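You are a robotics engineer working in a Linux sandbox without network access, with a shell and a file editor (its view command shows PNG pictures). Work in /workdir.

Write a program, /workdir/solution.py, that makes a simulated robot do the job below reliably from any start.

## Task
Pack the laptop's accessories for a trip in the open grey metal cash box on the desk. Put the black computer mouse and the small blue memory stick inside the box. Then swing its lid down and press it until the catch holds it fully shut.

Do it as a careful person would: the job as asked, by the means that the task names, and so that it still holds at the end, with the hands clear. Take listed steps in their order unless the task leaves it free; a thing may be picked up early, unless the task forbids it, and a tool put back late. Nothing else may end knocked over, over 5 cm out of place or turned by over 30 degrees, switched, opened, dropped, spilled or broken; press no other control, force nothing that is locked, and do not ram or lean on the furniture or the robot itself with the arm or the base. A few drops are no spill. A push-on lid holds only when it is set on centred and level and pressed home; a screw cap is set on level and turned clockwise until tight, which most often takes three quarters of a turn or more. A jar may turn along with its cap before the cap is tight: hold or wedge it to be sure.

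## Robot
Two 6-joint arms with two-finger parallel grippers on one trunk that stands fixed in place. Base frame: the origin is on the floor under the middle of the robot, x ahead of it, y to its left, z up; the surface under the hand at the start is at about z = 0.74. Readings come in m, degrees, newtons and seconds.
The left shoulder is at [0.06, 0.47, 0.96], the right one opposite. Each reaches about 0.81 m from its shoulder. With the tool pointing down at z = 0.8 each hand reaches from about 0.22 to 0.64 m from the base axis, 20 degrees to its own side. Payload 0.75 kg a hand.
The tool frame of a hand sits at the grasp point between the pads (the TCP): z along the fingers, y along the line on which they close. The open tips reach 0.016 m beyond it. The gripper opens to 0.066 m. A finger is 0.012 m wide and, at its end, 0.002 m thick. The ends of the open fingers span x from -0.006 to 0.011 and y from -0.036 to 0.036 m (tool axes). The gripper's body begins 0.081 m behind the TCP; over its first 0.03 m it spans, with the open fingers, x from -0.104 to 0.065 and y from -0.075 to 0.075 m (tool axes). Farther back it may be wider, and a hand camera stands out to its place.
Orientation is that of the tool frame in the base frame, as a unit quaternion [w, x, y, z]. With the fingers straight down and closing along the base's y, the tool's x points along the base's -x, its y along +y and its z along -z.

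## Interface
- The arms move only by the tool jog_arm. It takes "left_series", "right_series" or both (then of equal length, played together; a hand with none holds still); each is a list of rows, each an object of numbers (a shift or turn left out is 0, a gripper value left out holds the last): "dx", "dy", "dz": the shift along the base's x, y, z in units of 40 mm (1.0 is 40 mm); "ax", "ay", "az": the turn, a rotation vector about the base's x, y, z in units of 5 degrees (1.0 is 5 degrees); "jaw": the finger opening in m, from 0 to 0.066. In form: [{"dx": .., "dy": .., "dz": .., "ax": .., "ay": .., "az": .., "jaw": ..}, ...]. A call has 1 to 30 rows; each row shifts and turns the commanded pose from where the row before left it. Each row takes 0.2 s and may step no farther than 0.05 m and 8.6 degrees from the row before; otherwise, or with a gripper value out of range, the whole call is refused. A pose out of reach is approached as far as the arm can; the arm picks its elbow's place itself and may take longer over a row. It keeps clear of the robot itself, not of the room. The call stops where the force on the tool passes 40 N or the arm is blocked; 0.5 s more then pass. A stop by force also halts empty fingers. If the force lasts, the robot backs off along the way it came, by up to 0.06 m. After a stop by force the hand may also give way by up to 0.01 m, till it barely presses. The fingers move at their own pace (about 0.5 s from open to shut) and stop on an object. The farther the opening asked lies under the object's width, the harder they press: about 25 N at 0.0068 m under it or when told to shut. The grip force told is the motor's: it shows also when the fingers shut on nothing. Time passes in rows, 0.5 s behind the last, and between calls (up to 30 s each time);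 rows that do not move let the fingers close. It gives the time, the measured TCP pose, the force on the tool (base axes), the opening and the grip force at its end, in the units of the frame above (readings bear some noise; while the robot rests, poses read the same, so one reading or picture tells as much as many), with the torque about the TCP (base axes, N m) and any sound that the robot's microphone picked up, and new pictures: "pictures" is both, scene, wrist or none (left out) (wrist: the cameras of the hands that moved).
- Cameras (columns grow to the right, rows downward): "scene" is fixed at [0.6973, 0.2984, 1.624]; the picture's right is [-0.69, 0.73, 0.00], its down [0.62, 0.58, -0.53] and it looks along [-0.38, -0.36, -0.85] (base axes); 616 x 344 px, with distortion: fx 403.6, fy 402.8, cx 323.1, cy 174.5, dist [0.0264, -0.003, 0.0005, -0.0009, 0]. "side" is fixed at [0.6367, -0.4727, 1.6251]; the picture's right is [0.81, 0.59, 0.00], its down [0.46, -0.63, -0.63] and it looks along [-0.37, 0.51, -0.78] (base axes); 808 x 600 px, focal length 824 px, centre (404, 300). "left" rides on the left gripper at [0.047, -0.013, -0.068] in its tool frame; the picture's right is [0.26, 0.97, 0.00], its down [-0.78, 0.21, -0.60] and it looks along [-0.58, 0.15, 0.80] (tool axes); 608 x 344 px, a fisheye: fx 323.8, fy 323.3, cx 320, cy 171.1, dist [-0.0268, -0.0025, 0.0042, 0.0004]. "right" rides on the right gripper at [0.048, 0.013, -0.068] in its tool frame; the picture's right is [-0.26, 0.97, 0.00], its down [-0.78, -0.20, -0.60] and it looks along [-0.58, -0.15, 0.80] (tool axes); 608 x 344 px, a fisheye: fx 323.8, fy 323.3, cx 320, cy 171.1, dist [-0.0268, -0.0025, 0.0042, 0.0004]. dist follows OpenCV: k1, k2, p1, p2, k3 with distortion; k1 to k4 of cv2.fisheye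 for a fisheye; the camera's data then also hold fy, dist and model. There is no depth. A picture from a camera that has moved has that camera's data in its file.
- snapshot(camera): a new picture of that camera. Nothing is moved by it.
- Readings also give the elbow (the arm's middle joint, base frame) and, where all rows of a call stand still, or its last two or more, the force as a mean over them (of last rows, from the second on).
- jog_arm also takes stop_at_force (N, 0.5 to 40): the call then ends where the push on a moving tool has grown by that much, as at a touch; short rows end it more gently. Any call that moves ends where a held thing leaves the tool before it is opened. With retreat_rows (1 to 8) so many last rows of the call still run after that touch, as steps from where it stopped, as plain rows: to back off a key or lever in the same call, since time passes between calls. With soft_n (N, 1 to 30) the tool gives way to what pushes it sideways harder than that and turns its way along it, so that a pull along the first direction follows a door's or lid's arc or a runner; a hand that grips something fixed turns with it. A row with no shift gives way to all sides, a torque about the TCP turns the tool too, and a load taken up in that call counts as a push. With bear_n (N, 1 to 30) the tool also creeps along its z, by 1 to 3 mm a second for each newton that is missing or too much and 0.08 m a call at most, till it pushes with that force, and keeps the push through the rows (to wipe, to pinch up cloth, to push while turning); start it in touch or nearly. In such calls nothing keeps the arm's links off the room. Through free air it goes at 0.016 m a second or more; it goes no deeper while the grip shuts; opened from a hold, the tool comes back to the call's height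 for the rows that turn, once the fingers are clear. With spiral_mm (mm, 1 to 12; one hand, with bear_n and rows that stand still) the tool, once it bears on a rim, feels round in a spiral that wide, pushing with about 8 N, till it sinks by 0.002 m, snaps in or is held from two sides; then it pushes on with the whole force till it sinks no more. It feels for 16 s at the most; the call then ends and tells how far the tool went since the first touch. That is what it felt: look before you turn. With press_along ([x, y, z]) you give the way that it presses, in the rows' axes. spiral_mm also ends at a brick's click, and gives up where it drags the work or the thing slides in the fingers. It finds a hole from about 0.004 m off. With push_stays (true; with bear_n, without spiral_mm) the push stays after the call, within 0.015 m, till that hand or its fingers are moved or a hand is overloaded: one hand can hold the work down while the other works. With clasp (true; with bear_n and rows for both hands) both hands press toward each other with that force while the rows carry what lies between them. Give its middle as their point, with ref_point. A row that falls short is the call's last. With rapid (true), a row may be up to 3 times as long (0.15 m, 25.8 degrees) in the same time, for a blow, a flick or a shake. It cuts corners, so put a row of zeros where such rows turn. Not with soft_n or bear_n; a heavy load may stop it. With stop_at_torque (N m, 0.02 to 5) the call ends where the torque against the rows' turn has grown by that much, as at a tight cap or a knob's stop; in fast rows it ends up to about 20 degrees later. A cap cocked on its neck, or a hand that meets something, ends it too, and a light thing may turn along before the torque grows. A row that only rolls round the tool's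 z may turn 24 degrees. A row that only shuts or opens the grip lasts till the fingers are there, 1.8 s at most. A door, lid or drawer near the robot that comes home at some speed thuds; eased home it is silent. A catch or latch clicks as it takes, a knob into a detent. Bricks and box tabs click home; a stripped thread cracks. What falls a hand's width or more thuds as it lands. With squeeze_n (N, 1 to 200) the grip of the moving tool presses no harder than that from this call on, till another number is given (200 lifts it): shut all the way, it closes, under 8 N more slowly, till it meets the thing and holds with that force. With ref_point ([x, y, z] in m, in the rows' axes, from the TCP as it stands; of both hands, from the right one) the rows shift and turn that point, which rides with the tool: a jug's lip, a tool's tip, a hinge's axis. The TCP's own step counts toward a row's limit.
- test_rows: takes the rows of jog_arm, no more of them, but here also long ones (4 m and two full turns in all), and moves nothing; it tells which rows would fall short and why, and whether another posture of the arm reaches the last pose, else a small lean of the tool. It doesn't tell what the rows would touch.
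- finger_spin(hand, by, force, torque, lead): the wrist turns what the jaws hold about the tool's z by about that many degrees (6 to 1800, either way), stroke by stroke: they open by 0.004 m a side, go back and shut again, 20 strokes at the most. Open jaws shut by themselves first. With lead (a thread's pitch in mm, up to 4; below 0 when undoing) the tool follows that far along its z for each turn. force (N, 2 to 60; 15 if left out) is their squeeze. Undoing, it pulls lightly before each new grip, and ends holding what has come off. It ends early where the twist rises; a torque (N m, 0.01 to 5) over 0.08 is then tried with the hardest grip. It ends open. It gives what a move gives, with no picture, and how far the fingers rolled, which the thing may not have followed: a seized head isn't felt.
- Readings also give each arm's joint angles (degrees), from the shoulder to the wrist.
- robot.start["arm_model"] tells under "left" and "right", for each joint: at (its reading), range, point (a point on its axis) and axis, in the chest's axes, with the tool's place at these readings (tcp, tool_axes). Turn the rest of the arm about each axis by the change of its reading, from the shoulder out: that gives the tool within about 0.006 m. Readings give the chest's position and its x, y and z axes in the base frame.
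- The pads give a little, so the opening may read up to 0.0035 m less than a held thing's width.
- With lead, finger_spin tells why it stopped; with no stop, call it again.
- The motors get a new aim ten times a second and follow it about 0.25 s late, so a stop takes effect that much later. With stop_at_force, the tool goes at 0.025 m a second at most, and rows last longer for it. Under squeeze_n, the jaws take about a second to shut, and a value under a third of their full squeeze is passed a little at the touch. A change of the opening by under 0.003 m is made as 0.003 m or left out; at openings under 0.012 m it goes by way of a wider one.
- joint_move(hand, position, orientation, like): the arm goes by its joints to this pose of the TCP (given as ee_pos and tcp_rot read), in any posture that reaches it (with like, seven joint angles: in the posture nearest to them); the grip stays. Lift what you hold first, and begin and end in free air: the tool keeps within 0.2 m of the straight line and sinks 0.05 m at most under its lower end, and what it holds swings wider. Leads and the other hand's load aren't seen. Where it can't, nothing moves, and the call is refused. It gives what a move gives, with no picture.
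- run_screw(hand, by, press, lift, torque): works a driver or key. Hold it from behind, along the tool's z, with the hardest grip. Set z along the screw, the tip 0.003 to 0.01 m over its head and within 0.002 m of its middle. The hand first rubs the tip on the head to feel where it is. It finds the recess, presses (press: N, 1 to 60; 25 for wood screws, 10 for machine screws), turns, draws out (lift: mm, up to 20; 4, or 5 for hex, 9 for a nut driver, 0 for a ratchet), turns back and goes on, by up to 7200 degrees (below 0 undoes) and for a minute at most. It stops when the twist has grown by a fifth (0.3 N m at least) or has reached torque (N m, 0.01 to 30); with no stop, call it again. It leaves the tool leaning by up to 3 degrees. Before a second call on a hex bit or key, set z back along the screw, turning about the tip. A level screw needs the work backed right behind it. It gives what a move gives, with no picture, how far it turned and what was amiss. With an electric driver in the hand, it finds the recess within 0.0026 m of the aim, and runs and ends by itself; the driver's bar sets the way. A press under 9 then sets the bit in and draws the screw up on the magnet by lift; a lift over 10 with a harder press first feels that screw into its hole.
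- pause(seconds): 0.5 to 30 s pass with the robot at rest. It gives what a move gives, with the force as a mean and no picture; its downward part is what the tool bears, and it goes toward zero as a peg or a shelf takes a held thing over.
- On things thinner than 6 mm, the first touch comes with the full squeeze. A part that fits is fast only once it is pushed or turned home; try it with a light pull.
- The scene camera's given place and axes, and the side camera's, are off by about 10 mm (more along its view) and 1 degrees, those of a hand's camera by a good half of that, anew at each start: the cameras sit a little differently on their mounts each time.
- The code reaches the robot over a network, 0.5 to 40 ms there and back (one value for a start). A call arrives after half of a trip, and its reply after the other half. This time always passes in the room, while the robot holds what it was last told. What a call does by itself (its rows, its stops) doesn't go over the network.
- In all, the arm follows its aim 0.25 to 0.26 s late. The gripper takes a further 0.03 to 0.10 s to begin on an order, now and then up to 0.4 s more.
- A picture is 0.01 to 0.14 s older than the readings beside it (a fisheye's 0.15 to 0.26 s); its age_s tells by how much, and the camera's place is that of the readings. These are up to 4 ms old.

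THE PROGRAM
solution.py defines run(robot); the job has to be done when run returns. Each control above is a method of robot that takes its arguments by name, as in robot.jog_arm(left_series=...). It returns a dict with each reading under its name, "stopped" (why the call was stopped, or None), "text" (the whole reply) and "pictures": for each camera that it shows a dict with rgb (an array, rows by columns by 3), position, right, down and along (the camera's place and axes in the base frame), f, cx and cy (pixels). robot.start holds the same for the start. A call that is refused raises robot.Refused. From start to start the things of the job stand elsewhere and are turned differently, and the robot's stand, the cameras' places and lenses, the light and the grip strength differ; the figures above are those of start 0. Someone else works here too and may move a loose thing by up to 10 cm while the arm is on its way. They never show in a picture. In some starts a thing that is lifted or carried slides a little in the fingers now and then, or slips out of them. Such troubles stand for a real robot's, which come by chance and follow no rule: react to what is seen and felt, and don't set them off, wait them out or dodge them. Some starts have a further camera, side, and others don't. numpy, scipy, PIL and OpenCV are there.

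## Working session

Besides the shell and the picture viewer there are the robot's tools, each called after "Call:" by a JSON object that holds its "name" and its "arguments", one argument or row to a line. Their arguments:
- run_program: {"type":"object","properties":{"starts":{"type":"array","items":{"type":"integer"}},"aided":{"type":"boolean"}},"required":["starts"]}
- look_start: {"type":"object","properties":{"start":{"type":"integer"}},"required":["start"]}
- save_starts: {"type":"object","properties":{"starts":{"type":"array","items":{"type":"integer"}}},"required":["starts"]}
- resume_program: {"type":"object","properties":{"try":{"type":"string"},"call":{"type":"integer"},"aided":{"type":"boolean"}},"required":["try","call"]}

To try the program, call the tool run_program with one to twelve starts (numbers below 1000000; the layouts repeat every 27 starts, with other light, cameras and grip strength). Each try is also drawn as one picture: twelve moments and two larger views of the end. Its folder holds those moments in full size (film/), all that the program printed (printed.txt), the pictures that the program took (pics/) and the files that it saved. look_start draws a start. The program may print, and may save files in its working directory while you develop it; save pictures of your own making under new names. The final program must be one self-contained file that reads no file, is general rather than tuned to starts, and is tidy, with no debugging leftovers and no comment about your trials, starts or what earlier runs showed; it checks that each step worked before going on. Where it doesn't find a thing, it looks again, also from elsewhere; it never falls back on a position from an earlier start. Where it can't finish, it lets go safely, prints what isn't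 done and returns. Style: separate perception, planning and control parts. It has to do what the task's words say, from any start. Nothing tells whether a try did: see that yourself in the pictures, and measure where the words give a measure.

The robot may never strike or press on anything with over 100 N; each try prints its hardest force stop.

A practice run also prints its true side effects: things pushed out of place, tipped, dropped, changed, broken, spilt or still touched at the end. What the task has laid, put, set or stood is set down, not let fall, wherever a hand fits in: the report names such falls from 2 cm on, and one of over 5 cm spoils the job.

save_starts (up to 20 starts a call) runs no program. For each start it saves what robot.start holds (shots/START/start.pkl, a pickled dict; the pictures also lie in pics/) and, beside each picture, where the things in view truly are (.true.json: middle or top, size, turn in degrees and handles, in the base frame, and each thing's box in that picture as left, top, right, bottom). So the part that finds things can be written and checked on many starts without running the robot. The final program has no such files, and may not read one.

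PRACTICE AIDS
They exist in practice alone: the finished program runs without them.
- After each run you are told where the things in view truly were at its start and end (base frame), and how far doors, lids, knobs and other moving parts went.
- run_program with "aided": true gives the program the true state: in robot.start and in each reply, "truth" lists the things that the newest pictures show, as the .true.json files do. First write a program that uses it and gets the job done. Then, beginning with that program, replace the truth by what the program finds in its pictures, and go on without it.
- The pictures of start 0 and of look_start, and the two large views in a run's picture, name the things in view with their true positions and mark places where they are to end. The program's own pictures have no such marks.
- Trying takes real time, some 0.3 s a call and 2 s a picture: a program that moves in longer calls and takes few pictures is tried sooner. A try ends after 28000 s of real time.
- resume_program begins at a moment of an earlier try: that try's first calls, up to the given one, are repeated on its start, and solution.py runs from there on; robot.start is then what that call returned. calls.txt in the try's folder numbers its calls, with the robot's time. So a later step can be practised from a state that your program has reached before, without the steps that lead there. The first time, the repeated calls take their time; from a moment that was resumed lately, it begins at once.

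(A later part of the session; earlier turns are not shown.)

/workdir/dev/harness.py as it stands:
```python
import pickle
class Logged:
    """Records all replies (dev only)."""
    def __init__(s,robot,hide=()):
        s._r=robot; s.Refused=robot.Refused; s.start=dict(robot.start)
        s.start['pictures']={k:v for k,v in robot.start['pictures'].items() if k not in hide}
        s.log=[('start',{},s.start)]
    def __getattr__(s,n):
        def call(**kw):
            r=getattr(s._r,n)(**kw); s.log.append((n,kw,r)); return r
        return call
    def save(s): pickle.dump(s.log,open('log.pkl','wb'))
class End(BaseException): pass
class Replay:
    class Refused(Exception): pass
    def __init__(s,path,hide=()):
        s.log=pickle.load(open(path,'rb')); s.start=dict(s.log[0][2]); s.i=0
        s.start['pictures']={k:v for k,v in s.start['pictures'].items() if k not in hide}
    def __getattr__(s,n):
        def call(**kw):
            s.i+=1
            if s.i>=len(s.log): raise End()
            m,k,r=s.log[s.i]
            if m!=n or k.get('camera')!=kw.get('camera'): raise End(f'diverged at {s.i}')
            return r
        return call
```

View /workdir/pics/log.png

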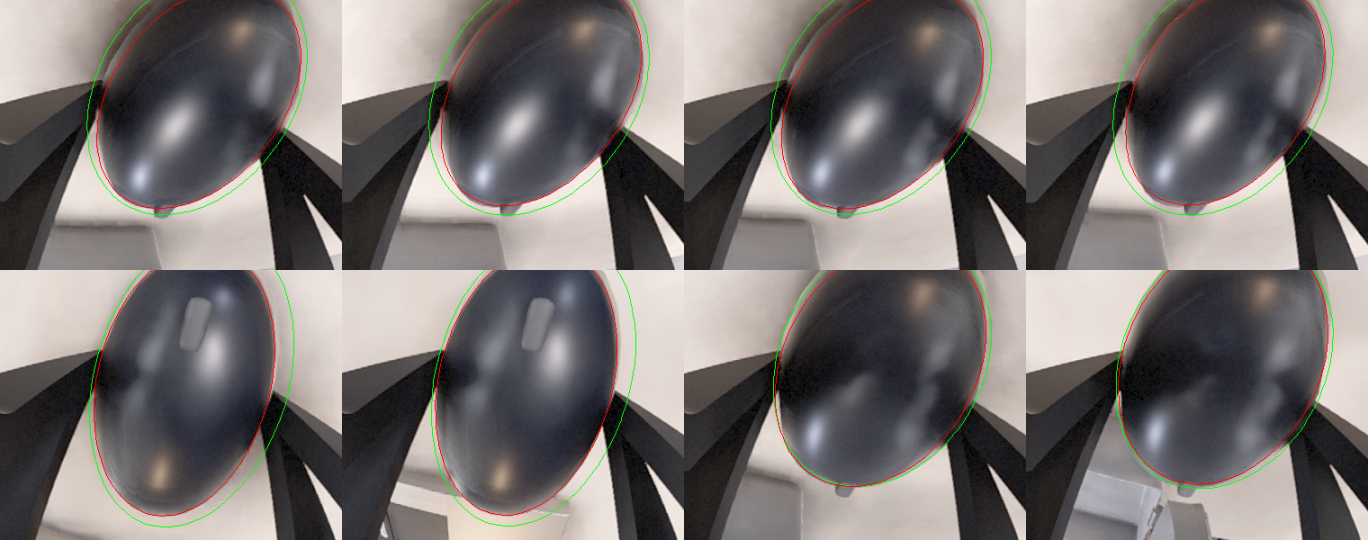

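```bash
cd /workdir && cat dev/build.py && cat dev/devrun.py && wc -l dev/parts/*.py && cat dev/parts/00_head.py dev/parts/10_geom.py dev/parts/15_models.py
```

```text
import glob,sys,shutil
src=''.join(open(f).read() for f in sorted(glob.glob('/workdir/dev/parts/*.py')))
open('/workdir/dev/sol.py','w').write(src)
if len(sys.argv)>1: open('/workdir/solution.py','w').write(src)
import sys
sys.path.insert(0,'/workdir/dev')
import sol,time
from harness import Logged
HIDE=()
def run(robot):
    robot=Logged(robot,HIDE); f=open('dbg.txt','w')
    def dbg(*a): print('[%d]'%(len(robot.log)-1),*a,file=f,flush=True)
    sol.DBG=dbg
    def pr(*a): dbg('PRINT',*a); print(*a)
    sol.print=pr
    try: sol.run(robot)
    finally: robot.save()
   19 dev/parts/00_head.py
  247 dev/parts/10_geom.py
  180 dev/parts/15_models.py
  201 dev/parts/20_views.py
  127 dev/parts/22_shapes.py
   73 dev/parts/24_things.py
   73 dev/parts/30_desk.py
  243 dev/parts/40_plan.py
  200 dev/parts/50_control.py
  430 dev/parts/60_job.py
 1793 total
"""Pack the mouse and the memory stick into the cash box and shut its lid.

Parts: geometry (cameras, arm model), perception (fitting shapes to pictures),
planning (grasps, places, paths), control (moving the arms) and the job itself.
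Lengths are in metres and angles in radians unless a name says otherwise.
"""
import copy
from collections import namedtuple

import cv2
import numpy as np
from scipy import ndimage
from scipy.spatial.transform import Rotation

DESK_Z = 0.74
HANDS = ("left", "right")
UP = np.array([0.0, 0.0, 1.0])
DEG = np.pi / 180
DBG = lambda *a: None


# =============================================================================
# Geometry
# =============================================================================

def turn(vector):
    """Rotation matrix (or matrices) of a rotation vector."""
    vector = np.asarray(vector, float)
    return Rotation.from_rotvec(vector.reshape(-1, 3)).as_matrix().reshape(vector.shape + (3,))


def turn_about(axis, angle):
    """Rotation matrix (or matrices) about coordinate axis 0, 1 or 2."""
    i, j = (axis + 1) % 3, (axis + 2) % 3
    R = np.zeros(np.shape(angle) + (3, 3))
    R[..., axis, axis] = 1
    R[..., i, i] = R[..., j, j] = np.cos(angle)
    R[..., j, i] = np.sin(angle)
    R[..., i, j] = -R[..., j, i]
    return R


def turn_vector(matrix):
    return Rotation.from_matrix(matrix).as_rotvec()


def unit(vectors):
    return vectors / (np.linalg.norm(vectors, axis=-1, keepdims=True) + 1e-12)


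def wrap(angle, period=2 * np.pi):
    return (angle + period / 2) % period - period / 2


def grid(*axes):
    """All combinations of the axes' values, one to a row."""
    return np.stack(np.meshgrid(*axes, indexing="ij"), -1).reshape(-1, len(axes))


def placed(points, spot):
    """Points of a thing's own frame in the base frame; spot is (x, y, yaw) on the desk."""
    spot = np.asarray(spot, float)
    origin = np.concatenate([spot[..., :2], np.full(spot.shape[:-1] + (1,), DESK_Z)], -1)
    return points @ np.swapaxes(turn_about(2, spot[..., 2]), -1, -2) + origin[..., None, :]


def unplaced(points, spot):
    """Points of the base frame in the frame of a thing that stands at spot."""
    return (points - [spot[0], spot[1], DESK_Z]) @ turn_about(2, spot[2])


class Pose(namedtuple("Pose", "p R")):
    """Place and orientation of a tool; p and R may hold many poses along their first axes."""

    def shifted(self, shift):
        return Pose(self.p + shift, self.R)

    def pick(self, index):
        return Pose(self.p[index], self.R[index])

    def carry(self, points):
        return points @ np.swapaxes(self.R, -1, -2) + self.p[..., None, :]


class Blocks(namedtuple("Blocks", "centres axes halves roundings")):
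    """Rounded rectangular solids."""

    @classmethod
    def spanning(cls, point, *ranges, rounding=0.0015):
        """The block that point(a, b, c) sweeps over three ranges."""
        ranges = np.array(ranges, float)
        middle = ranges.mean(1)
        axes = np.column_stack([point(*(middle + step)) - point(*middle) for step in np.eye(3)])
        return cls(point(*middle)[None], axes[None], np.ptp(ranges, axis=1)[None] / 2, np.array([rounding]))

    @classmethod
    def joined(cls, parts):
        return cls(*map(np.concatenate, zip(*parts)))

    def at(self, spot):
        return Blocks(placed(self.centres, spot), turn_about(2, spot[2]) @ self.axes, self.halves, self.roundings)

    def distance(self, points):
        flat = points.reshape(-1, 3).T.astype(np.float32)
        nearest = np.ones(flat.shape[1], np.float32)
        for centre, axes, half, rounding in zip(*(np.float32(part) for part in self)):
            beyond = np.abs(axes.T @ flat - (centre @ axes)[:, None]) - half[:, None]
            outside = np.sqrt(np.sum(np.maximum(beyond, 0) ** 2, 0))
            nearest = np.minimum(nearest, outside + np.minimum(beyond.max(0), 0) - rounding)
        return nearest.reshape(points.shape[:-1])

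    def hide(self, points, eyes):
        """Whether a block lies between each point and its eye."""
        start = np.einsum("...ki,kij->...kj", points[..., None, :] - self.centres, self.axes)
        way = np.einsum("...i,kij->...kj", eyes - points, self.axes) + 1e-12
        reach = (self.halves + self.roundings[:, None] / 2) / np.abs(way)
        enter, leave = np.max(-start / way - reach, -1), np.min(-start / way + reach, -1)
        return np.any((enter < leave) & (leave > 0) & (enter < 1), -1)


class Camera:
    """A lens at a place; the columns of axes are its right, down and viewing directions.

    Its errors are reckoned as a turn about its pivot and a shift.
    """

    def __init__(self, data):
        self.position = self.pivot = np.array(data["position"], float)
        u, _, vt = np.linalg.svd(np.column_stack([data["right"], data["down"], data["along"]]))
        self.axes = u @ vt
        self.focal = np.array([data["f"], data.get("fy", data["f"])])
        self.centre = np.array([data["cx"], data["cy"]])
        self.fisheye = data.get("model") == "fisheye"
        self.dist = np.zeros(5)
        if data.get("dist") is not None:
            self.dist[:len(data["dist"])] = data["dist"]
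        self.size = np.array(data["rgb"].shape[1::-1])

    def at(self, position, axes, pivot):
        other = copy.copy(self)
        other.position, other.axes, other.pivot = position, axes, pivot
        return other

    def nudged(self, change):
        """The camera turned by change[:3] and shifted by change[3:]; change may hold many."""
        R, pivot = turn(change[..., :3]), self.pivot + change[..., 3:]
        return self.at(pivot + R @ (self.position - self.pivot), R @ self.axes, pivot)

    def _bend(self, angle):
        k, t = self.dist, angle * angle
        return angle * (1 + t * (k[0] + t * (k[1] + t * (k[2] + t * k[3]))))

    def project_own(self, points):
        """Pixels of points given in the camera's own axes."""
        x, y, z = points[..., 0], points[..., 1], points[..., 2]
        if self.fisheye:
            r = np.hypot(x, y) + 1e-9
            scale = self._bend(np.minimum(np.arctan2(r, z), 1.6)) / r
            u, v = x * scale, y * scale
        else:
            k, z = self.dist, np.maximum(z, 1e-3)
            u, v = np.clip(x / z, -2, 2), np.clip(y / z, -2, 2)
            r2 = u * u + v * v
            scale = 1 + r2 * (k[0] + r2 * (k[1] + r2 * k[4]))
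            u, v = (u * scale + 2 * k[2] * u * v + k[3] * (r2 + 2 * u * u),
                    v * scale + 2 * k[3] * u * v + k[2] * (r2 + 2 * v * v))
        return np.stack([u, v], -1) * self.focal + self.centre

    def project(self, points):
        position = self.position[:, None] if self.position.ndim > 1 else self.position
        return self.project_own((points - position) @ self.axes)

    def rays(self, pixels):
        """Unit directions, in the base frame, in which the pixels look."""
        flat = (np.asarray(pixels, float) - self.centre) / self.focal
        guess = flat
        for _ in range(6):
            if self.fisheye:
                angle = np.linalg.norm(guess, axis=-1, keepdims=True) + 1e-9
                own = np.concatenate([guess * np.sin(angle) / angle, np.cos(angle)], -1)
            else:
                own = np.concatenate([guess, np.ones_like(guess[..., :1])], -1)
            guess = guess + flat - (self.project_own(own) - self.centre) / self.focal
        return unit(own) @ self.axes.T

    def on_level(self, pixels, z):
        """Where the pixels' rays meet the level z (far off if they never do)."""
        rays = self.rays(pixels)
        return self.position + rays * ((z - self.position[2]) / np.minimum(rays[..., 2:], -1e-3))

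    def shows(self, pixels, margin=0):
        return np.all((pixels >= margin) & (pixels <= self.size - 1 - margin), axis=-1)


class ArmModel:
    """Closed-form kinematics of one arm, elbow up and wrist bent downward.

    Joints: azimuth, rise of the upper arm, rise of the forearm, forearm roll,
    wrist bend and tool roll. The hand is truly turned by tilt, a rotation vector
    in the arm's plane of work, from where its motors read it.
    """
    TOOL_AXES = np.array([[0.0, 0.0, 1.0], [0.0, 1.0, 0.0], [-1.0, 0.0, 0.0]])

    def __init__(self, model, chest):
        points = np.array(model["point"]) + chest
        shoulder, elbow, wrist = points[1], points[3], points[5]
        self.shoulder = shoulder
        self.upper = np.linalg.norm(elbow - shoulder)
        self.fore = np.linalg.norm(wrist - elbow)
        self.hand = np.linalg.norm(np.array(model["tcp"]) + chest - wrist)
        rise = np.arcsin((elbow - shoulder)[2] / self.upper)
        self.lowest_rise = rise - (model["range"][1][1] - model["at"][1]) * DEG
        self.most_bend = model["range"][5][1] * DEG
        self.most_roll = model["range"][6][1] * DEG
        self.tilt = np.zeros(3)

    def heading(self, position):
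        offset = position - self.shoulder
        return turn_about(2, np.arctan2(offset[..., 1], offset[..., 0]))

    def _tilted(self, pose, tilt):
        heading = self.heading(pose.p)
        return Pose(pose.p, heading @ turn(tilt) @ np.swapaxes(heading, -1, -2) @ pose.R)

    def as_true(self, reading):
        return self._tilted(reading, self.tilt)

    def as_read(self, pose):
        return self._tilted(pose, -self.tilt)

    def _forearm_axes(self, azimuth, rise):
        return turn_about(2, azimuth) @ turn_about(1, -rise)

    def joints(self, pose):
        pose = self.as_read(pose)
        offset = pose.p - self.hand * pose.R[..., 2] - self.shoulder
        span = np.clip(np.linalg.norm(offset, axis=-1), 0.05, None)
        azimuth = np.arctan2(offset[..., 1], offset[..., 0])
        rise = np.arcsin(np.clip(offset[..., 2] / span, -1, 1))
        a, b = self.upper, self.fore
        upper = rise + np.arccos(np.clip((a * a + span * span - b * b) / (2 * a * span), -1, 1))
        fore = rise - np.arccos(np.clip((b * b + span * span - a * a) / (2 * b * span), -1, 1))
        m = np.swapaxes(self._forearm_axes(azimuth, fore), -1, -2) @ pose.R @ self.TOOL_AXES.T
        return np.stack([azimuth, upper, fore, np.arctan2(m[..., 1, 0], -m[..., 2, 0]),
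                         np.arccos(np.clip(m[..., 0, 0], -1, 1)),
                         np.arctan2(m[..., 0, 1], m[..., 0, 2])], -1)

    def elbow_and_wrist(self, joints):
        elbow = self.shoulder + self.upper * self._forearm_axes(joints[..., 0], joints[..., 1])[..., 0]
        return elbow, elbow + self.fore * self._forearm_axes(joints[..., 0], joints[..., 2])[..., 0]

    def pose(self, joints):
        R = (self._forearm_axes(joints[..., 0], joints[..., 2]) @ turn_about(0, joints[..., 3])
             @ turn_about(1, joints[..., 4]) @ turn_about(0, joints[..., 5]) @ self.TOOL_AXES)
        return self.as_true(Pose(self.elbow_and_wrist(joints)[1] + self.hand * R[..., 2], R))

    def slack(self, joints):
        """The angle that is left before the first joint limit or singular posture."""
        elbow_bend = joints[..., 1] - joints[..., 2]
        return np.min([joints[..., 1] - self.lowest_rise,
                       (elbow_bend - 14 * DEG) / 2,
                       150 * DEG - elbow_bend,
                       110 * DEG - np.abs(joints[..., 3]),
                       joints[..., 4] - 12 * DEG,
                       self.most_bend - joints[..., 4],
                       (self.most_roll - np.abs(joints[..., 5])) / 3], axis=0)


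# =============================================================================
# Models of the hand and of the things on the desk
# =============================================================================

TIP = np.array([0.0025, 0.0, 0.016])  # the point between the fingertips, in the tool frame
FULL_OPEN = 0.066
# Spheres (x, y, z, radius) in the tool frame; a finger's y counts from its inner face.
FINGER = np.array([[0.0027, 0.001, 0.012, 0.004], [0.001, 0.005, 0.000, 0.008], [0.0, 0.009, -0.016, 0.012],
                   [-0.002, 0.014, -0.036, 0.018], [-0.003, 0.016, -0.062, 0.023]])
PALM = np.array([[x, y, -0.100, 0.021] for x in (-0.017, 0.017) for y in (-0.057, -0.02, 0.02, 0.057)]
                + [[0.047, 0, -0.076, 0.026], [-0.081, 0, -0.103, 0.028], [-0.081, 0, -0.126, 0.028],
                   [-0.045, 0, -0.125, 0.025], [0, 0, -0.15, 0.042], [0, 0, -0.2, 0.04]])

BOX_HALF_LENGTH, BOX_FRONT, BOX_BACK = 0.1237, -0.0843, 0.0812  # box frame: x along the hinge, y toward it
BOX_RIM, BOX_FLOOR = 0.053, 0.004
LID_OPEN, LID_LENGTH, LID_THICK = 105 * DEG, 0.1683, 0.0212


def hand_spheres(opening):
    """The spheres of a hand, the two fingertips first."""
    finger = FINGER + [0, opening / 2, 0, 0]
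    return np.concatenate([np.stack([finger, finger * [1, -1, 1, 1]], 1).reshape(-1, 4), PALM])


def arm_spheres(model, joints, spheres):
    """Centres and radii of the given spheres of the tool frame and of the forearm."""
    elbow, wrist = model.elbow_and_wrist(joints)
    forearm = wrist[..., None, :] + np.linspace(0.17, 1, 6)[:, None] * (elbow - wrist)[..., None, :]
    return (np.concatenate([model.pose(joints).carry(spheres[:, :3]), forearm], -2),
            np.r_[spheres[:, 3], [0.038] * 6])


def upright(x, y, z):
    return np.stack(np.broadcast_arrays(x, y, z), -1)


def hinged(pivot_y, pivot_z, angle):
    """Maps (along the hinge, out from it, through the leaf) of a lid into its thing's frame."""
    return lambda along, out, through: upright(along, pivot_y - out * np.cos(angle) + through * np.sin(angle),
                                               pivot_z + out * np.sin(angle) + through * np.cos(angle))


def box_lid(angle):
    return hinged(0.086, 0.054, angle)


def rectangle(point, half, low, high, level, trim=0.012):
    """The four sides, short of their corners, of a rectangle mapped by point(a, b, level)."""
    return ([(point(-half + trim, b, level), point(half - trim, b, level)) for b in (low, high)]
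            + [(point(a, low + trim, level), point(a, high - trim, level)) for a in (-half, half)])


def tray(point, half, low, high, bottom, rim, inset=0.002):
    """The bottom and the four walls of a tray mapped by point(a, b, c), just within its edges."""
    half, low, high = half - inset, low + inset, high - inset
    bottom, rim = np.array([bottom, rim]) + np.sign(rim - bottom) * inset * np.array([1, -1])
    return ([Blocks.spanning(point, (a, a), (low, high), (bottom, rim)) for a in (-half, half)]
            + [Blocks.spanning(point, (-half, half), (b, b), (bottom, rim)) for b in (low, high)]
            + [Blocks.spanning(point, (-half, half), (low, high), (bottom, bottom))])


class Shape:
    """A thing that is known by its edges: points on them, what hides them and what must not be touched.

    search gives the steps, in place and in degrees of yaw, at which it is looked for.
    """

    def __init__(self, name, edges, hiding, bulk, footprint, search, spacing=0.011):
        points, tangents = [], []
        for start, end in np.array(edges, float):
            count = int(np.linalg.norm(end - start) / spacing) + 1
            points.append(start + np.outer((np.arange(count) + 0.5) / count, end - start))
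            tangents.append(np.tile(unit(end - start), (count, 1)))
        self.name, self.points, self.tangents = name, np.concatenate(points), np.concatenate(tangents)
        self.hiding, self.bulk = Blocks.joined(hiding), Blocks.joined(bulk)
        self.footprint = grid([-1, 1], [-1, 1], [0]) * [*footprint, 0]
        self.step, self.yaws = search[0], np.arange(0, 360, search[1]) * DEG

    def visible_edges(self, spot, eye):
        """Points and tangents, in the thing's own frame, that can be seen from the eye."""
        free = ~self.hiding.hide(self.points, unplaced(eye, spot))
        return self.points[free], self.tangents[free]


def box_shape(angle):
    half, lid = BOX_HALF_LENGTH, box_lid(angle)
    edges = (rectangle(upright, half, BOX_FRONT, BOX_BACK, BOX_RIM)
             + rectangle(upright, half - 0.001, BOX_FRONT + 0.001, BOX_BACK - 0.001, 0.004)
             + rectangle(lid, half - 0.0018, 0.0024, LID_LENGTH, LID_THICK))
    if angle > 0:
        edges += rectangle(lid, half, 0.0024, LID_LENGTH, -0.001)
        edges += rectangle(upright, half - 0.0053, BOX_FRONT + 0.0053, BOX_BACK - 0.0053, 0.003)
    body = tray(upright, half, BOX_FRONT, BOX_BACK, -0.001, BOX_RIM, 0.0025)
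    slab = Blocks.spanning(lid, (-half, half), (0, LID_LENGTH + 0.003), (0, LID_THICK))
    handle = Blocks.spanning(lid, (-0.05, 0.05), (0.08, 0.09), (LID_THICK, 0.038))
    return Shape("cash box", edges, body + tray(lid, half, 0.0024, LID_LENGTH, LID_THICK, -0.002, 0.003),
                 body[:4] + [slab, handle], (half, BOX_BACK), (0.02, 10))


def laptop_shape():
    half, depth, top, screen = 0.172, 0.12, 0.016, hinged(0.121, 0.021, 113 * DEG)
    edges = (rectangle(upright, half, -depth, depth, top) + rectangle(upright, 0.15, -0.037, 0.083, top)
             + rectangle(upright, 0.05, -0.111, -0.051, top) + rectangle(screen, half, 0, 0.24, 0)[1:])
    leaf = Blocks.spanning(screen, (0.003 - half, half - 0.003), (0, 0.237), (0.002, 0.002))
    bulk = [Blocks.spanning(upright, (-half, half), (-depth, depth), (0, top), rounding=0.002),
            Blocks.spanning(screen, (-half, half), (0, 0.24), (0, 0.006), rounding=0.008)]
    return Shape("laptop", edges, [leaf], bulk, (half, depth), (0.03, 10), spacing=0.016)


def mug_shape():
    radius, rim = 0.043, 0.095
    around = np.linspace(0, 2 * np.pi, 25)
    ring = upright(radius * np.cos(around), radius * np.sin(around), rim)
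    pens = Blocks.spanning(upright, (0, 0), (0, 0), (0.02, 0.135), rounding=0.035)
    cup = Blocks.spanning(upright, (-0.012, 0.012), (-0.012, 0.012), (0, 0.065), rounding=0.042)
    return Shape("mug", list(zip(ring, ring[1:])), [Blocks.spanning(upright, (-0.02, 0.02), (-0.02, 0.02), (0, 0.08))],
                 [pens, cup], (0.03, 0.03), (0.01, 360), spacing=0.012)


def stand_shape():
    half, profile = 0.033, [(-0.029, 0.002), (0.048, 0.002), (-0.012, 0.085), (-0.052, 0.056)]
    edges = [(upright(-half, *corner), upright(half, *corner)) for corner in profile]
    plates = []
    for start, end in zip(profile, profile[1:]):
        edges += [(upright(side, *start), upright(side, *end)) for side in (-half, half)]
        run, rise = np.subtract(end, start)
        plates.append(Blocks.spanning(hinged(*start, np.arctan2(rise, -run)), (0.003 - half, half - 0.003),
                                      (0.003, np.hypot(run, rise) - 0.003), (0, 0)))
    bulk = Blocks.spanning(upright, (-half, half), (-0.05, 0.05), (0, 0.086), rounding=0.005)
    return Shape("phone stand", edges, plates, [bulk], (half, 0.03), (0.015, 24))


OPEN_BOX, SHUT_BOX = box_shape(LID_OPEN), box_shape(0.0)
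BYSTANDERS = (laptop_shape(), mug_shape(), stand_shape())


class Thing:
    """A small convex thing that is known by its outline; its frame has x along its length.

    shade turns a colour picture into one in which the thing is dark. The fingers
    go round it at the given opening, and hold it well if they stop at firm_grip or wider.
    """

    def __init__(self, name, half, squareness, shade, reach, opening, firm_grip):
        self.name, self.half, self.shade = name, np.array(half), shade
        self.opening, self.firm_grip = opening, firm_grip
        around, up = grid(np.arange(0, 360, 5), np.arange(-85, 86, 5)).T * DEG
        ball = upright(np.cos(around) * np.cos(up), np.sin(around) * np.cos(up), np.sin(up))
        self.surface = np.sign(ball) * np.abs(ball) ** (2 / np.array(squareness)) * half + [0, 0, half[2]]
        self.bulk = Blocks.spanning(upright, (half[1] - reach, reach - half[1]), (0, 0), (0, 2 * half[2] - half[1]),
                                    rounding=half[1])
        self.spheres = np.array([[x, 0, half[2], half[1]] for x in np.linspace(-1, 1, 3) * (reach - half[1])])

    def outline(self, camera, state, count=48):
        """Points of the thing's own frame on its outline, and its outward normals in the picture.

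        state is x, y, yaw and the height of its underside over the desk.
        """
        pixels = camera.project(self.lying(self.surface, state))
        corners = cv2.convexHull(pixels.astype(np.float32), returnPoints=False)[:, 0]
        corners = np.r_[corners, corners[0]]
        sides = np.diff(pixels[corners], axis=0)
        length = np.r_[0, np.cumsum(np.linalg.norm(sides, axis=1))]
        at = np.interp((np.arange(count) + 0.5) / count * length[-1], length, np.arange(len(corners)))
        side, share = at.astype(int), at[:, None] % 1
        points = (1 - share) * self.surface[corners[side]] + share * self.surface[corners[side + 1]]
        return points, unit(sides[side, ::-1] * [1, -1])

    @staticmethod
    def lying(points, state):
        return placed(points, state[:3]) + state[3] * UP


MOUSE = Thing("computer mouse", (0.0525, 0.030, 0.017), (2, 2, 2), lambda rgb: rgb.mean(2),
              reach=0.0525, opening=FULL_OPEN, firm_grip=0.056)
STICK = Thing("memory stick", (0.019, 0.009, 0.0045), (12, 12, 4),
              lambda rgb: 120 * np.minimum((rgb[..., 0] + 12) / (rgb[..., 2] + 12), 1),
              reach=0.031, opening=0.036, firm_grip=0.007)
```

```bash
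cd /workdir && cat dev/parts/40_plan.py
```

```text
# =============================================================================
# Planning
# =============================================================================

DOWN = np.diag([-1.0, 1.0, -1.0])  # fingers down, closing along y
HOPELESS = 100.0


class Room:
    """Rates postures of one arm by their distance from obstacles and from the arm's limits.

    The ends of the fingers may come up to the blocks given as touched.
    """
    FINGER_ENDS = 6

    def __init__(self, model, spheres, blocks, touched=None):
        self.model, self.spheres, self.touched = model, spheres, touched
        self.blocks = blocks if touched else Blocks.joined([blocks, DESK_TOP])

    def clearance(self, joints):
        centres, radii = arm_spheres(self.model, joints, self.spheres)
        clearance = np.min(self.blocks.distance(centres) - radii, -1)
        if self.touched:
            rest = self.touched.distance(centres[..., self.FINGER_ENDS:, :]) - radii[self.FINGER_ENDS:]
            clearance = np.minimum(clearance, np.min(rest, -1) + 0.008)
        return clearance

    def cost(self, joints, wary=0.007):
        slack = self.model.slack(joints)
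        cost = np.full(slack.shape, HOPELESS)
        within = slack > 1.0 * DEG
        if within.any():
            cost[within] = 2.5 * np.exp(-slack[within] / (4 * DEG)) + crowding(self.clearance(joints[within]), wary)
        return cost

    def worst_cost(self, poses):
        """For many alternatives, the highest cost among a list of poses."""
        cost = np.zeros(poses[0].p.shape[:-1])
        for pose in poses:
            alive = cost < 15
            cost[alive] = np.maximum(cost[alive], self.cost(self.model.joints(pose.pick(alive))))
        return np.where(cost < 15, cost, HOPELESS)


def crowding(clearance, wary=0.007):
    return 3 * np.exp(np.minimum(-clearance / wary, 4))


def parked(model):
    """Joint angles that keep an arm beside the desk and out of the cameras' way."""
    heading = turn_about(2, np.sign(model.shoulder[1]) * 50 * DEG)
    return model.joints(Pose(model.shoulder + heading @ [0.22, 0, 0.13], heading @ DOWN))


def plan_path(room, start, goal, loaded):
    """Joint angles along a smooth path that keeps clear; a load is carried low. None if there is none."""
    rng = np.random.default_rng(0)
    t = np.linspace(0, 1, 30)[:, None]
    bends = np.hstack([4 * t * (1 - t) ** 3, 6 * t ** 2 * (1 - t) ** 2, 4 * t ** 3 * (1 - t)])
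    straight = start + t * (goal - start)
    least = min(0.008, np.min(room.clearance(np.array([start, goal]))) - 0.003)

    def rate(paths):
        steps = np.linalg.norm(np.diff(paths, axis=1) * [0.5, 0.4, 0.3, 0.05, 0.1, 0.03], axis=-1)
        clearance, slack = room.clearance(paths), room.model.slack(paths)
        burden = 1 + 25 * np.exp(np.minimum(-clearance / 0.012, 2)) + 5 * np.exp(np.minimum(-slack / (3 * DEG), 2))
        if loaded:
            burden += 12 * (room.model.pose(paths).p[..., 2] - DESK_Z)
        faults = np.maximum(least - clearance, 0) * 300 + np.maximum(-slack[:, 1:-1], 0).max(1, keepdims=True) * 3
        return np.sum(steps * (burden[:, 1:] + burden[:, :-1]) / 2, 1) + faults.sum(1), faults.sum(1) == 0

    size = np.clip(np.abs(goal - start)[:3].max() * 2, 0.2, 1)
    mean, spread = np.zeros((3, 6)), np.tile([0.25, 0.35, 0.35, 0.15, 0.3, 0.3], (3, 1)) * size
    best = mean
    for _ in range(9):
        offsets = mean + spread * rng.normal(size=(110, 3, 6))
        offsets[0], offsets[1] = best, mean
        costs, clear = rate(straight + bends @ offsets)
        order = np.argsort(costs)
        best, elite = offsets[order[0]], offsets[order[:14]]
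        mean, spread = elite.mean(0), 0.35 * spread + 0.75 * elite.std(0)
    return straight + bends @ best if clear[order[0]] else None


def plan_look(room, eye, joints_now, target, distance, earlier=()):
    """Joint angles from which the hand camera sees the target, from another side than earlier; or None."""
    sights = unit(np.c_[grid(*[np.arange(-0.9, 0.91, 0.15)] * 2), -np.ones(13 * 13)])
    ray = eye.nominal.rays(eye.nominal.centre - [0, 70])
    swing = np.cross(DOWN @ ray, sights)
    aimed = turn(unit(swing) * np.arccos(sights @ DOWN @ ray)[:, None]) @ DOWN
    rolls = np.arange(0, 360, 20) * DEG
    R = (turn(sights[:, None] * rolls[:, None]) @ aimed[:, None]).reshape(-1, 3, 3)
    sights = np.repeat(sights, len(rolls), 0)
    eyes = target - distance * sights
    joints = room.model.joints(Pose(eyes - R @ eye.nominal.position, R))
    cost = (room.cost(joints, wary=0.015) + 2 * (1 + sights[:, 2]) + 2 * (1 + R[:, 2, 2])
            + 0.15 * np.abs(joints - joints_now).sum(1))
    if room.blocks.distance(target) > 0:
        cost += 3 * room.blocks.hide(np.broadcast_to(target, eyes.shape), eyes)
    for position in earlier:
        cost += 2 * np.exp(-np.sum((eyes - position) ** 2, 1) / 0.1 ** 2)
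    best = np.argmin(cost)
    return joints[best] if cost[best] < 8 else None


LEANS = grid(np.arange(-40, 41, 8), np.linspace(-9, 9, 5)) * DEG  # about the closing line and the thing's length
APPROACH, LIFT = 0.085, 0.075
Grasp = namedtuple("Grasp", "hand lean yaw")


def holding_pose(thing, lean, state):
    """The tool's pose, fingertips on the ground, on a thing in this state; lean and state may hold many."""
    pitch, roll = LEANS[lean].T
    R = DOWN @ turn_about(1, pitch) @ turn_about(0, roll)
    tip_height = np.abs(np.sin(roll)) * thing.opening / 2 + np.abs(np.sin(pitch)) * 0.005
    tip = thing.half[2] * UP + R[..., 2] * ((tip_height - thing.half[2]) / R[..., 2, 2])[..., None]
    heading = turn_about(2, state[..., 2])
    origin = upright(state[..., 0], state[..., 1], DESK_Z + state[..., 3])
    return Pose(origin + (heading @ (tip - R @ TIP)[..., None])[..., 0], heading @ R)


def upward(pose):
    """The way up that keeps a thing midway between the fingers."""
    return unit(UP - pose.R[..., 1] * pose.R[..., 2:, 1])


def loaded_spheres(thing, lean):
    """The spheres of a hand with the thing in it."""
    hold = holding_pose(thing, lean, np.zeros(4))
    centres = (thing.spheres[:, :3] + DESK_Z * UP - hold.p) @ hold.R
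    return np.r_[hand_spheres(2 * thing.half[1]), np.c_[centres, thing.spheres[:, 3]]]


class MovePlanner:
    """Chooses how to take a thing and where to put it: into the box, or where a hand can take it on from."""
    RELAY = 1.2

    def __init__(self, models, desk, thing, shunned):
        self.desk, self.thing, self.obstacles = desk, thing, desk.obstacles(without=thing)
        self.rooms = {hand: Room(model, hand_spheres(thing.opening), self.obstacles, DESK_TOP)
                      for hand, model in models.items()}
        self.lean_cost = 0.5 * np.sum((LEANS / [30 * DEG, 5 * DEG]) ** 2, 1)
        inside, inside_cost = self._box_states(shunned)
        packing = {hand: self._stations(hand, inside, False) + inside_cost[:, None] for hand in HANDS}
        outside, outside_cost = self._desk_states(shunned)
        setting = {hand: self._stations(hand, outside, True) for hand in HANDS}
        taking_on = np.min([(setting[hand] + self.lean_cost + packing[hand].min(0)).min(1) for hand in HANDS], 0)
        either_end = np.repeat(taking_on.reshape(-1, 2).min(1), 2) + outside_cost + self.RELAY
        self.states = np.r_[inside, outside]
        self.onward = {hand: np.r_[packing[hand], setting[hand] + either_end[:, None]] for hand in HANDS}

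    def _states(self, places, yaws, level, shunned):
        """States with room for the thing, each next to its twin that is turned end for end, and their costs."""
        states = np.c_[np.repeat(places, len(yaws), 0), np.tile(yaws, len(places))]
        centres = placed(self.thing.spheres[:, :3], states)
        cost = crowding(self.obstacles.distance(centres).min(1) - self.thing.half[1])
        for place in shunned:
            cost += 2 * np.exp(-np.sum((states[:, :2] - place[:2]) ** 2, 1) / 0.03 ** 2)
        states = np.c_[states, np.full(len(states), level)][cost < 3]
        return (states[:, None] + [[0, 0, 0, 0], [0, 0, np.pi, 0]]).reshape(-1, 4), np.repeat(cost[cost < 3], 2)

    def _box_states(self, shunned):
        places = placed(grid(np.linspace(-0.09, 0.09, 13), np.linspace(-0.05, 0.046, 9), [0]), self.desk.box)[:, :2]
        states, cost = self._states(places, self.desk.box[2] + np.arange(0, 180, 15) * DEG, BOX_FLOOR, shunned)
        if len(self.desk.unpacked()) > 1:  # keeps one end of the box free for the other thing
            along = unplaced(upright(states[:, 0], states[:, 1], DESK_Z), self.desk.box)[:, 0]
            cost += 15 * np.maximum(0.04 - np.abs(along), 0)
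        return states, cost

    def _desk_states(self, shunned):
        places = self.desk.sure_places(self.thing.half[0] + 0.01)
        return self._states(places, np.arange(0, 180, 30) * DEG, 0.0, shunned)

    def _stations(self, hand, states, with_approach):
        """The cost of having the hand on the thing in each state, by each lean."""
        pose = holding_pose(self.thing, np.arange(len(LEANS)), states[:, None])
        poses = [pose] + [pose.shifted(share * LIFT * upward(pose)) for share in (0.25, 0.6, 1)]
        if with_approach:
            poses += [pose.shifted(-share * APPROACH * pose.R[..., 2]) for share in (0.5, 1)]
        return self.rooms[hand].worst_cost(poses)

    def grasps(self, state, failed):
        """The ways to take the thing, best first."""
        states = state + np.array([[0, 0, 0, 0], [0, 0, np.pi, 0]])
        rated = []
        for hand in HANDS:
            costs = self._stations(hand, states, True) + self.lean_cost + self.onward[hand].min(0)
            for (end, lean), cost in np.ndenumerate(costs):
                grasp = Grasp(hand, lean, states[end, 2])
                alike = [old.hand == hand and abs(wrap(old.yaw - grasp.yaw)) < 0.5
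                         and np.abs(LEANS[old.lean] - LEANS[lean]).max() < 10 * DEG for old in failed]
                rated.append((cost + 0.5 * sum(alike), grasp))
        return [grasp for cost, grasp in sorted(rated) if cost < HOPELESS / 2]

    def destination(self, grasp):
        """The best state in which to set the thing down out of this grasp, or None."""
        costs = self.onward[grasp.hand][:, grasp.lean]
        return self.states[np.argmin(costs)] if costs.min() < HOPELESS / 2 else None


def pushing_orientations():
    """Orientations of a hand that pushes with its fingertips, and a cost that grows with their lean."""
    leans = np.r_[[[0, 0]], grid([12, 24, 36, 48], np.arange(0, 360, 30))] * DEG
    tilts = turn(leans[:, :1] * upright(np.cos(leans[:, 1]), np.sin(leans[:, 1]), 0))
    spins = turn_about(2, np.arange(0, 360, 30) * DEG) @ DOWN
    return (tilts[:, None] @ spins).reshape(-1, 3, 3), np.repeat(0.5 * (leans[:, 0] / (30 * DEG)) ** 2, len(spins))


def best_stroke(models, desk, waypoints, place_cost):
    """The hand and the poses that best take shut fingertips through the waypoints; None if none can.

    A waypoint is the tips' places (one for each alternative) and the lid's angle then.
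    """
    R, lean_cost = pushing_orientations()
    surroundings, best, least = Blocks.joined(desk.surroundings()), None, HOPELESS / 2
    poses = [Pose(placed(tips, desk.box)[:, None] - R @ TIP, np.broadcast_to(R, (len(tips),) + R.shape))
             for tips, _ in waypoints]
    for hand, model in models.items():
        rooms = [Room(model, hand_spheres(0), surroundings, box_shape(angle).bulk.at(desk.box))
                 for _, angle in waypoints]
        cost = np.max([room.worst_cost([pose]) for room, pose in zip(rooms, poses)], 0) + lean_cost + place_cost[:, None]
        if cost.min() < least:
            index, least = np.unravel_index(np.argmin(cost), cost.shape), cost.min()
            best = hand, [pose.pick(index) for pose in poses]
    return best


def plan_swing(models, desk):
    """A stroke that comes down behind the open lid and pushes it over until it sinks by its own weight."""
    along, out = np.linspace(-0.09, 0.09, 7), 0.135
    behind = box_lid(LID_OPEN)(along, out, LID_THICK + 0.055)
    arc = [(box_lid(angle)(along, out, LID_THICK + 0.014), angle) for angle in np.linspace(LID_OPEN, 45 * DEG, 5)]
    return best_stroke(models, desk, [(behind + 0.03 * UP, LID_OPEN), (behind, LID_OPEN)] + arc, 30 * along ** 2)


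def plan_press(models, desk):
    """A stroke down onto the lowered lid, near its catch and beside its handle."""
    along, out = grid(np.linspace(-0.09, 0.09, 7), [0.115, 0.13, 0.145]).T
    top = box_lid(0.0)(along, out, LID_THICK)
    return best_stroke(models, desk, [(top + 0.05 * UP, 0.0), (top, 0.0), (top - 0.025 * UP, 0.0)],
                       60 * along ** 2 + 12 * (0.145 - out))
```

```bash
cd /workdir && cat dev/parts/50_control.py
```

```text
# =============================================================================
# Control
# =============================================================================

class Trouble(Exception):
    """A step did not work out."""


Shot = namedtuple("Shot", "source rgb readings openings")


class Arm:
    """One arm: what it was told, what it reads, and its moves."""
    STEP, SWING = 0.028, 6 * DEG

    def __init__(self, robot, name):
        self.robot, self.name = robot, name
        self.model = ArmModel(robot.start["arm_model"][name], np.array(robot.start["chest position"]))
        self.read(robot.start)
        self.command = self.reading
        self.eye = HandEye(robot.start["pictures"][name], self.reading)
        self.clicks = 0

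    def read(self, reply):
        w, x, y, z = reply[self.name + "_tcp_rot"]
        self.reading = Pose(np.array(reply[self.name + "_ee_pos"]), Rotation.from_quat([x, y, z, w]).as_matrix())
        self.opening = reply[self.name + "_gripper_width"]
        self.force = np.array(reply[self.name + "_ft_force"])

    @property
    def pose(self):
        return self.model.as_true(self.reading)

    @property
    def joints(self):
        return self.model.joints(self.pose)

    def _send(self, rows):
        """Plays the rows; False if they ended early at the limit of the arm's reach."""
        for first in range(0, len(rows), 30):
            try:
                reply = self.robot.jog_arm(**{self.name + "_series": rows[first:first + 30]})
            except self.robot.Refused as refusal:
                self.command = self.reading
                raise Trouble(f"a move of the {self.name} arm was refused ({refusal})") from refusal
            self.read(reply)
            self.clicks += "click" in str(reply.get("heard"))
            if reply["stopped"] or "out of reach" in reply["text"]:
                self.command = self.reading
                if reply["stopped"]:
                    raise Trouble(f"the {self.name} arm {reply['stopped'].split(';')[0]}")
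                DBG("  OUT OF REACH", reply["text"].split("\n")[0])
                return False
        return True

    def _run(self, commands, rest=0):
        """Sends commanded poses, one to a row, and then rows of rest."""
        rows = []
        for command in commands:
            step = np.r_[(command.p - self.command.p) / 0.04, turn_vector(command.R @ self.command.R.T) / (5 * DEG)]
            rows.append(dict(zip(("dx", "dy", "dz", "ax", "ay", "az"), step.tolist())))
            self.command = command
        return self._send(rows + [{"dx": 0.0}] * rest)

    def follow(self, path, pace=1.0, sag=0.0):
        """Runs along a path of joint angles, easing in and out; returns whether it got to the end.

        It aims higher than the path by the sag.
        """
        fine = ndimage.zoom(path, (8, 1), order=1, mode="nearest")
        poses = self.model.as_read(self.model.pose(fine)).shifted(sag * UP)
        fading = np.linspace(1, 0, len(fine))[:, None]
        poses = Pose(poses.p + fading * (self.command.p - poses.p[0]),
                     turn(fading * turn_vector(self.command.R @ poses.R[0].T)) @ poses.R)
        swings = np.linalg.norm(turn_vector(poses.R[1:] @ np.swapaxes(poses.R[:-1], 1, 2)), axis=1)
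        shifts = np.linalg.norm(np.diff(poses.p, axis=0), axis=1)
        progress = np.r_[0, np.cumsum(np.maximum(shifts / self.STEP, swings / self.SWING))] / pace
        count = int(progress[-1]) + 4
        speeds = np.minimum(np.minimum(np.arange(1, count + 1), np.arange(count, 0, -1)), 3)
        marks = np.searchsorted(progress, np.cumsum(speeds) / speeds.sum() * progress[-1] - 1e-9)
        return self._run([poses.pick(min(mark, len(fine) - 1)) for mark in marks], rest=1)

    def shift(self, shift, swing=(0, 0, 0), step=0.012):
        """Shifts and turns the command along a straight line."""
        count = int(max(np.linalg.norm(shift) / step, np.linalg.norm(swing) / (4 * DEG))) + 1
        p, R = self.command
        self._run([Pose(p + share * shift, turn(share * np.array(swing)) @ R)
                   for share in np.arange(1, count + 1) / count])

    def grip(self, opening):
        self._send([{"jaw": float(opening)}, {"dx": 0.0}])

    def rest(self, seconds):
        self._run([], rest=round(seconds / 0.2))

    def holds(self, thing):
        return 0.7 * thing.firm_grip < self.opening < 2 * thing.half[1] + 0.0035

    def error(self, goal):
        return goal.p - self.pose.p, turn_vector(goal.R @ self.pose.R.T)

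    def settle(self, goal, tolerance=0.002):
        """Makes up for the joints' friction until the hand reads as being at the goal."""
        for _ in range(5):
            shift, swing = self.error(goal)
            if np.linalg.norm(shift) < tolerance and np.linalg.norm(swing) < 1.5 * DEG:
                break
            self.shift(0.9 * shift, 0.7 * swing)

    def trail(self, way):
        """How far the hand stays behind its command; it grows with the push on what the hand meets."""
        return (self.command.p - self.reading.p) @ way

    def feel_for(self, goal, way, beyond=0.014):
        """Goes down along the way, holding the line through the goal, until the hand is held up.

        That shows in a trail and an upward force beyond those of a free move.
        Returns how far before the goal it was.
        """
        free_trail, free_forces = 0.01, [8.0]
        for _ in range(45):
            shift, swing = self.error(goal)
            left = shift @ way
            if left < -beyond:
                break
            step, before = np.clip(left - 0.008, 0.003, 0.009), self.reading.p
            self.shift(step * way + 0.7 * (shift - left * way), 0.5 * swing)
            if (self.reading.p - before) @ way > 0.75 * step and self.force[2] > 2:
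                free_trail, free_forces = max(self.trail(way), 0), free_forces[-2:] + [self.force[2]]
            DBG("   feel left %.1f step %.1f moved %.1f trail %.1f side %s F %s" % (left * 1e3, step * 1e3, (self.reading.p - before) @ way * 1e3, self.trail(way) * 1e3, ((self.error(goal)[0] - (self.error(goal)[0] @ way) * way) * 1e3).round(1), self.force.tolist()))
            lag, push = self.trail(way) - free_trail, self.force[2] - np.median(free_forces)
            if lag > 0.012 or push > 12 or (lag > 0.005 and push > 3.5):
                break
        return self.error(goal)[0] @ way

    def press_down(self, force):
        """Presses on what the hand touches until it reads that force, or nearly as much as the robot allows."""
        for _ in range(20):
            if self.force[2] > force or np.linalg.norm(self.force) > 31:
                break
            self.shift(-0.002 * UP)
        self.rest(0.6)

    def back_off(self, way, distance=0.0):
        """Takes the push off, and goes back against the way by the distance."""
        self.shift(-(max(self.trail(way), 0) + distance) * way)


class Rig:
    """Both arms and all cameras."""

    def __init__(self, robot):
        self.robot = robot
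        self.arms = {name: Arm(robot, name) for name in HANDS}
        self.fixed = {name: Camera(data) for name, data in robot.start["pictures"].items() if name not in HANDS}
        self.spreads = {name: (0.8 * DEG, 0.010) for name in self.fixed} | dict.fromkeys(HANDS, (2.8 * DEG, 0.005))

    def other(self, arm):
        return self.arms[HANDS[1 - HANDS.index(arm.name)]]

    def shot(self, source, pictures=None):
        pictures = pictures or self.robot.snapshot(camera=source)["pictures"]
        return Shot(source, pictures[source]["rgb"], {name: arm.reading for name, arm in self.arms.items()},
                    {name: arm.opening for name, arm in self.arms.items()})

    def fixed_shots(self):
        return [self.shot(name) for name in self.fixed]

    def view(self, shot, known=None):
        """The shot with what is known by now about its camera; the robot and known blocks are masked out."""
        if shot.source in HANDS:
            arm = self.arms[shot.source]
            camera = arm.eye.camera(arm.model.as_true(shot.readings[arm.name]))
            hidden = arm.eye.finger_mask(shot.openings[arm.name])
        else:
            camera, hidden = self.fixed[shot.source], np.zeros(shot.rgb.shape[:2], np.uint8)
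        for name, arm in self.arms.items():
            if name != shot.source:
                joints = arm.model.joints(arm.model.as_true(shot.readings[name]))
                centres, radii = arm_spheres(arm.model, joints, hand_spheres(shot.openings[name]))
                upper_arm = np.linspace(centres[-1], arm.model.shoulder, 8)
                mask_spheres(hidden, camera, np.r_[centres, upper_arm], np.r_[radii, [0.05] * 8] + 0.012)
        if known:
            mask_blocks(hidden, camera, known)
        return View(shot.source, shot.rgb, camera, self.spreads[shot.source], hidden)

    def correct(self, views, fit):
        """Takes the camera errors of a fit over: as the hands' tilts and as the fixed cameras' places."""
        for source in {view.source for view in views}:
            own = [i for i, view in enumerate(views) if view.source == source]
            if source in HANDS:
                model = self.arms[source].model
                tilts = [fit.changes[i][:3] @ model.heading(views[i].camera.pivot) for i in own]
                model.tilt = model.tilt + np.average(tilts, axis=0, weights=fit.supports[own] ** 4)
                self.spreads[source] = (1.0 * DEG, 0.004)
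            else:
                self.fixed[source] = views[own[-1]].camera.nudged(fit.changes[own[-1]])
                self.spreads[source] = (0.15 * DEG, 0.002)
```

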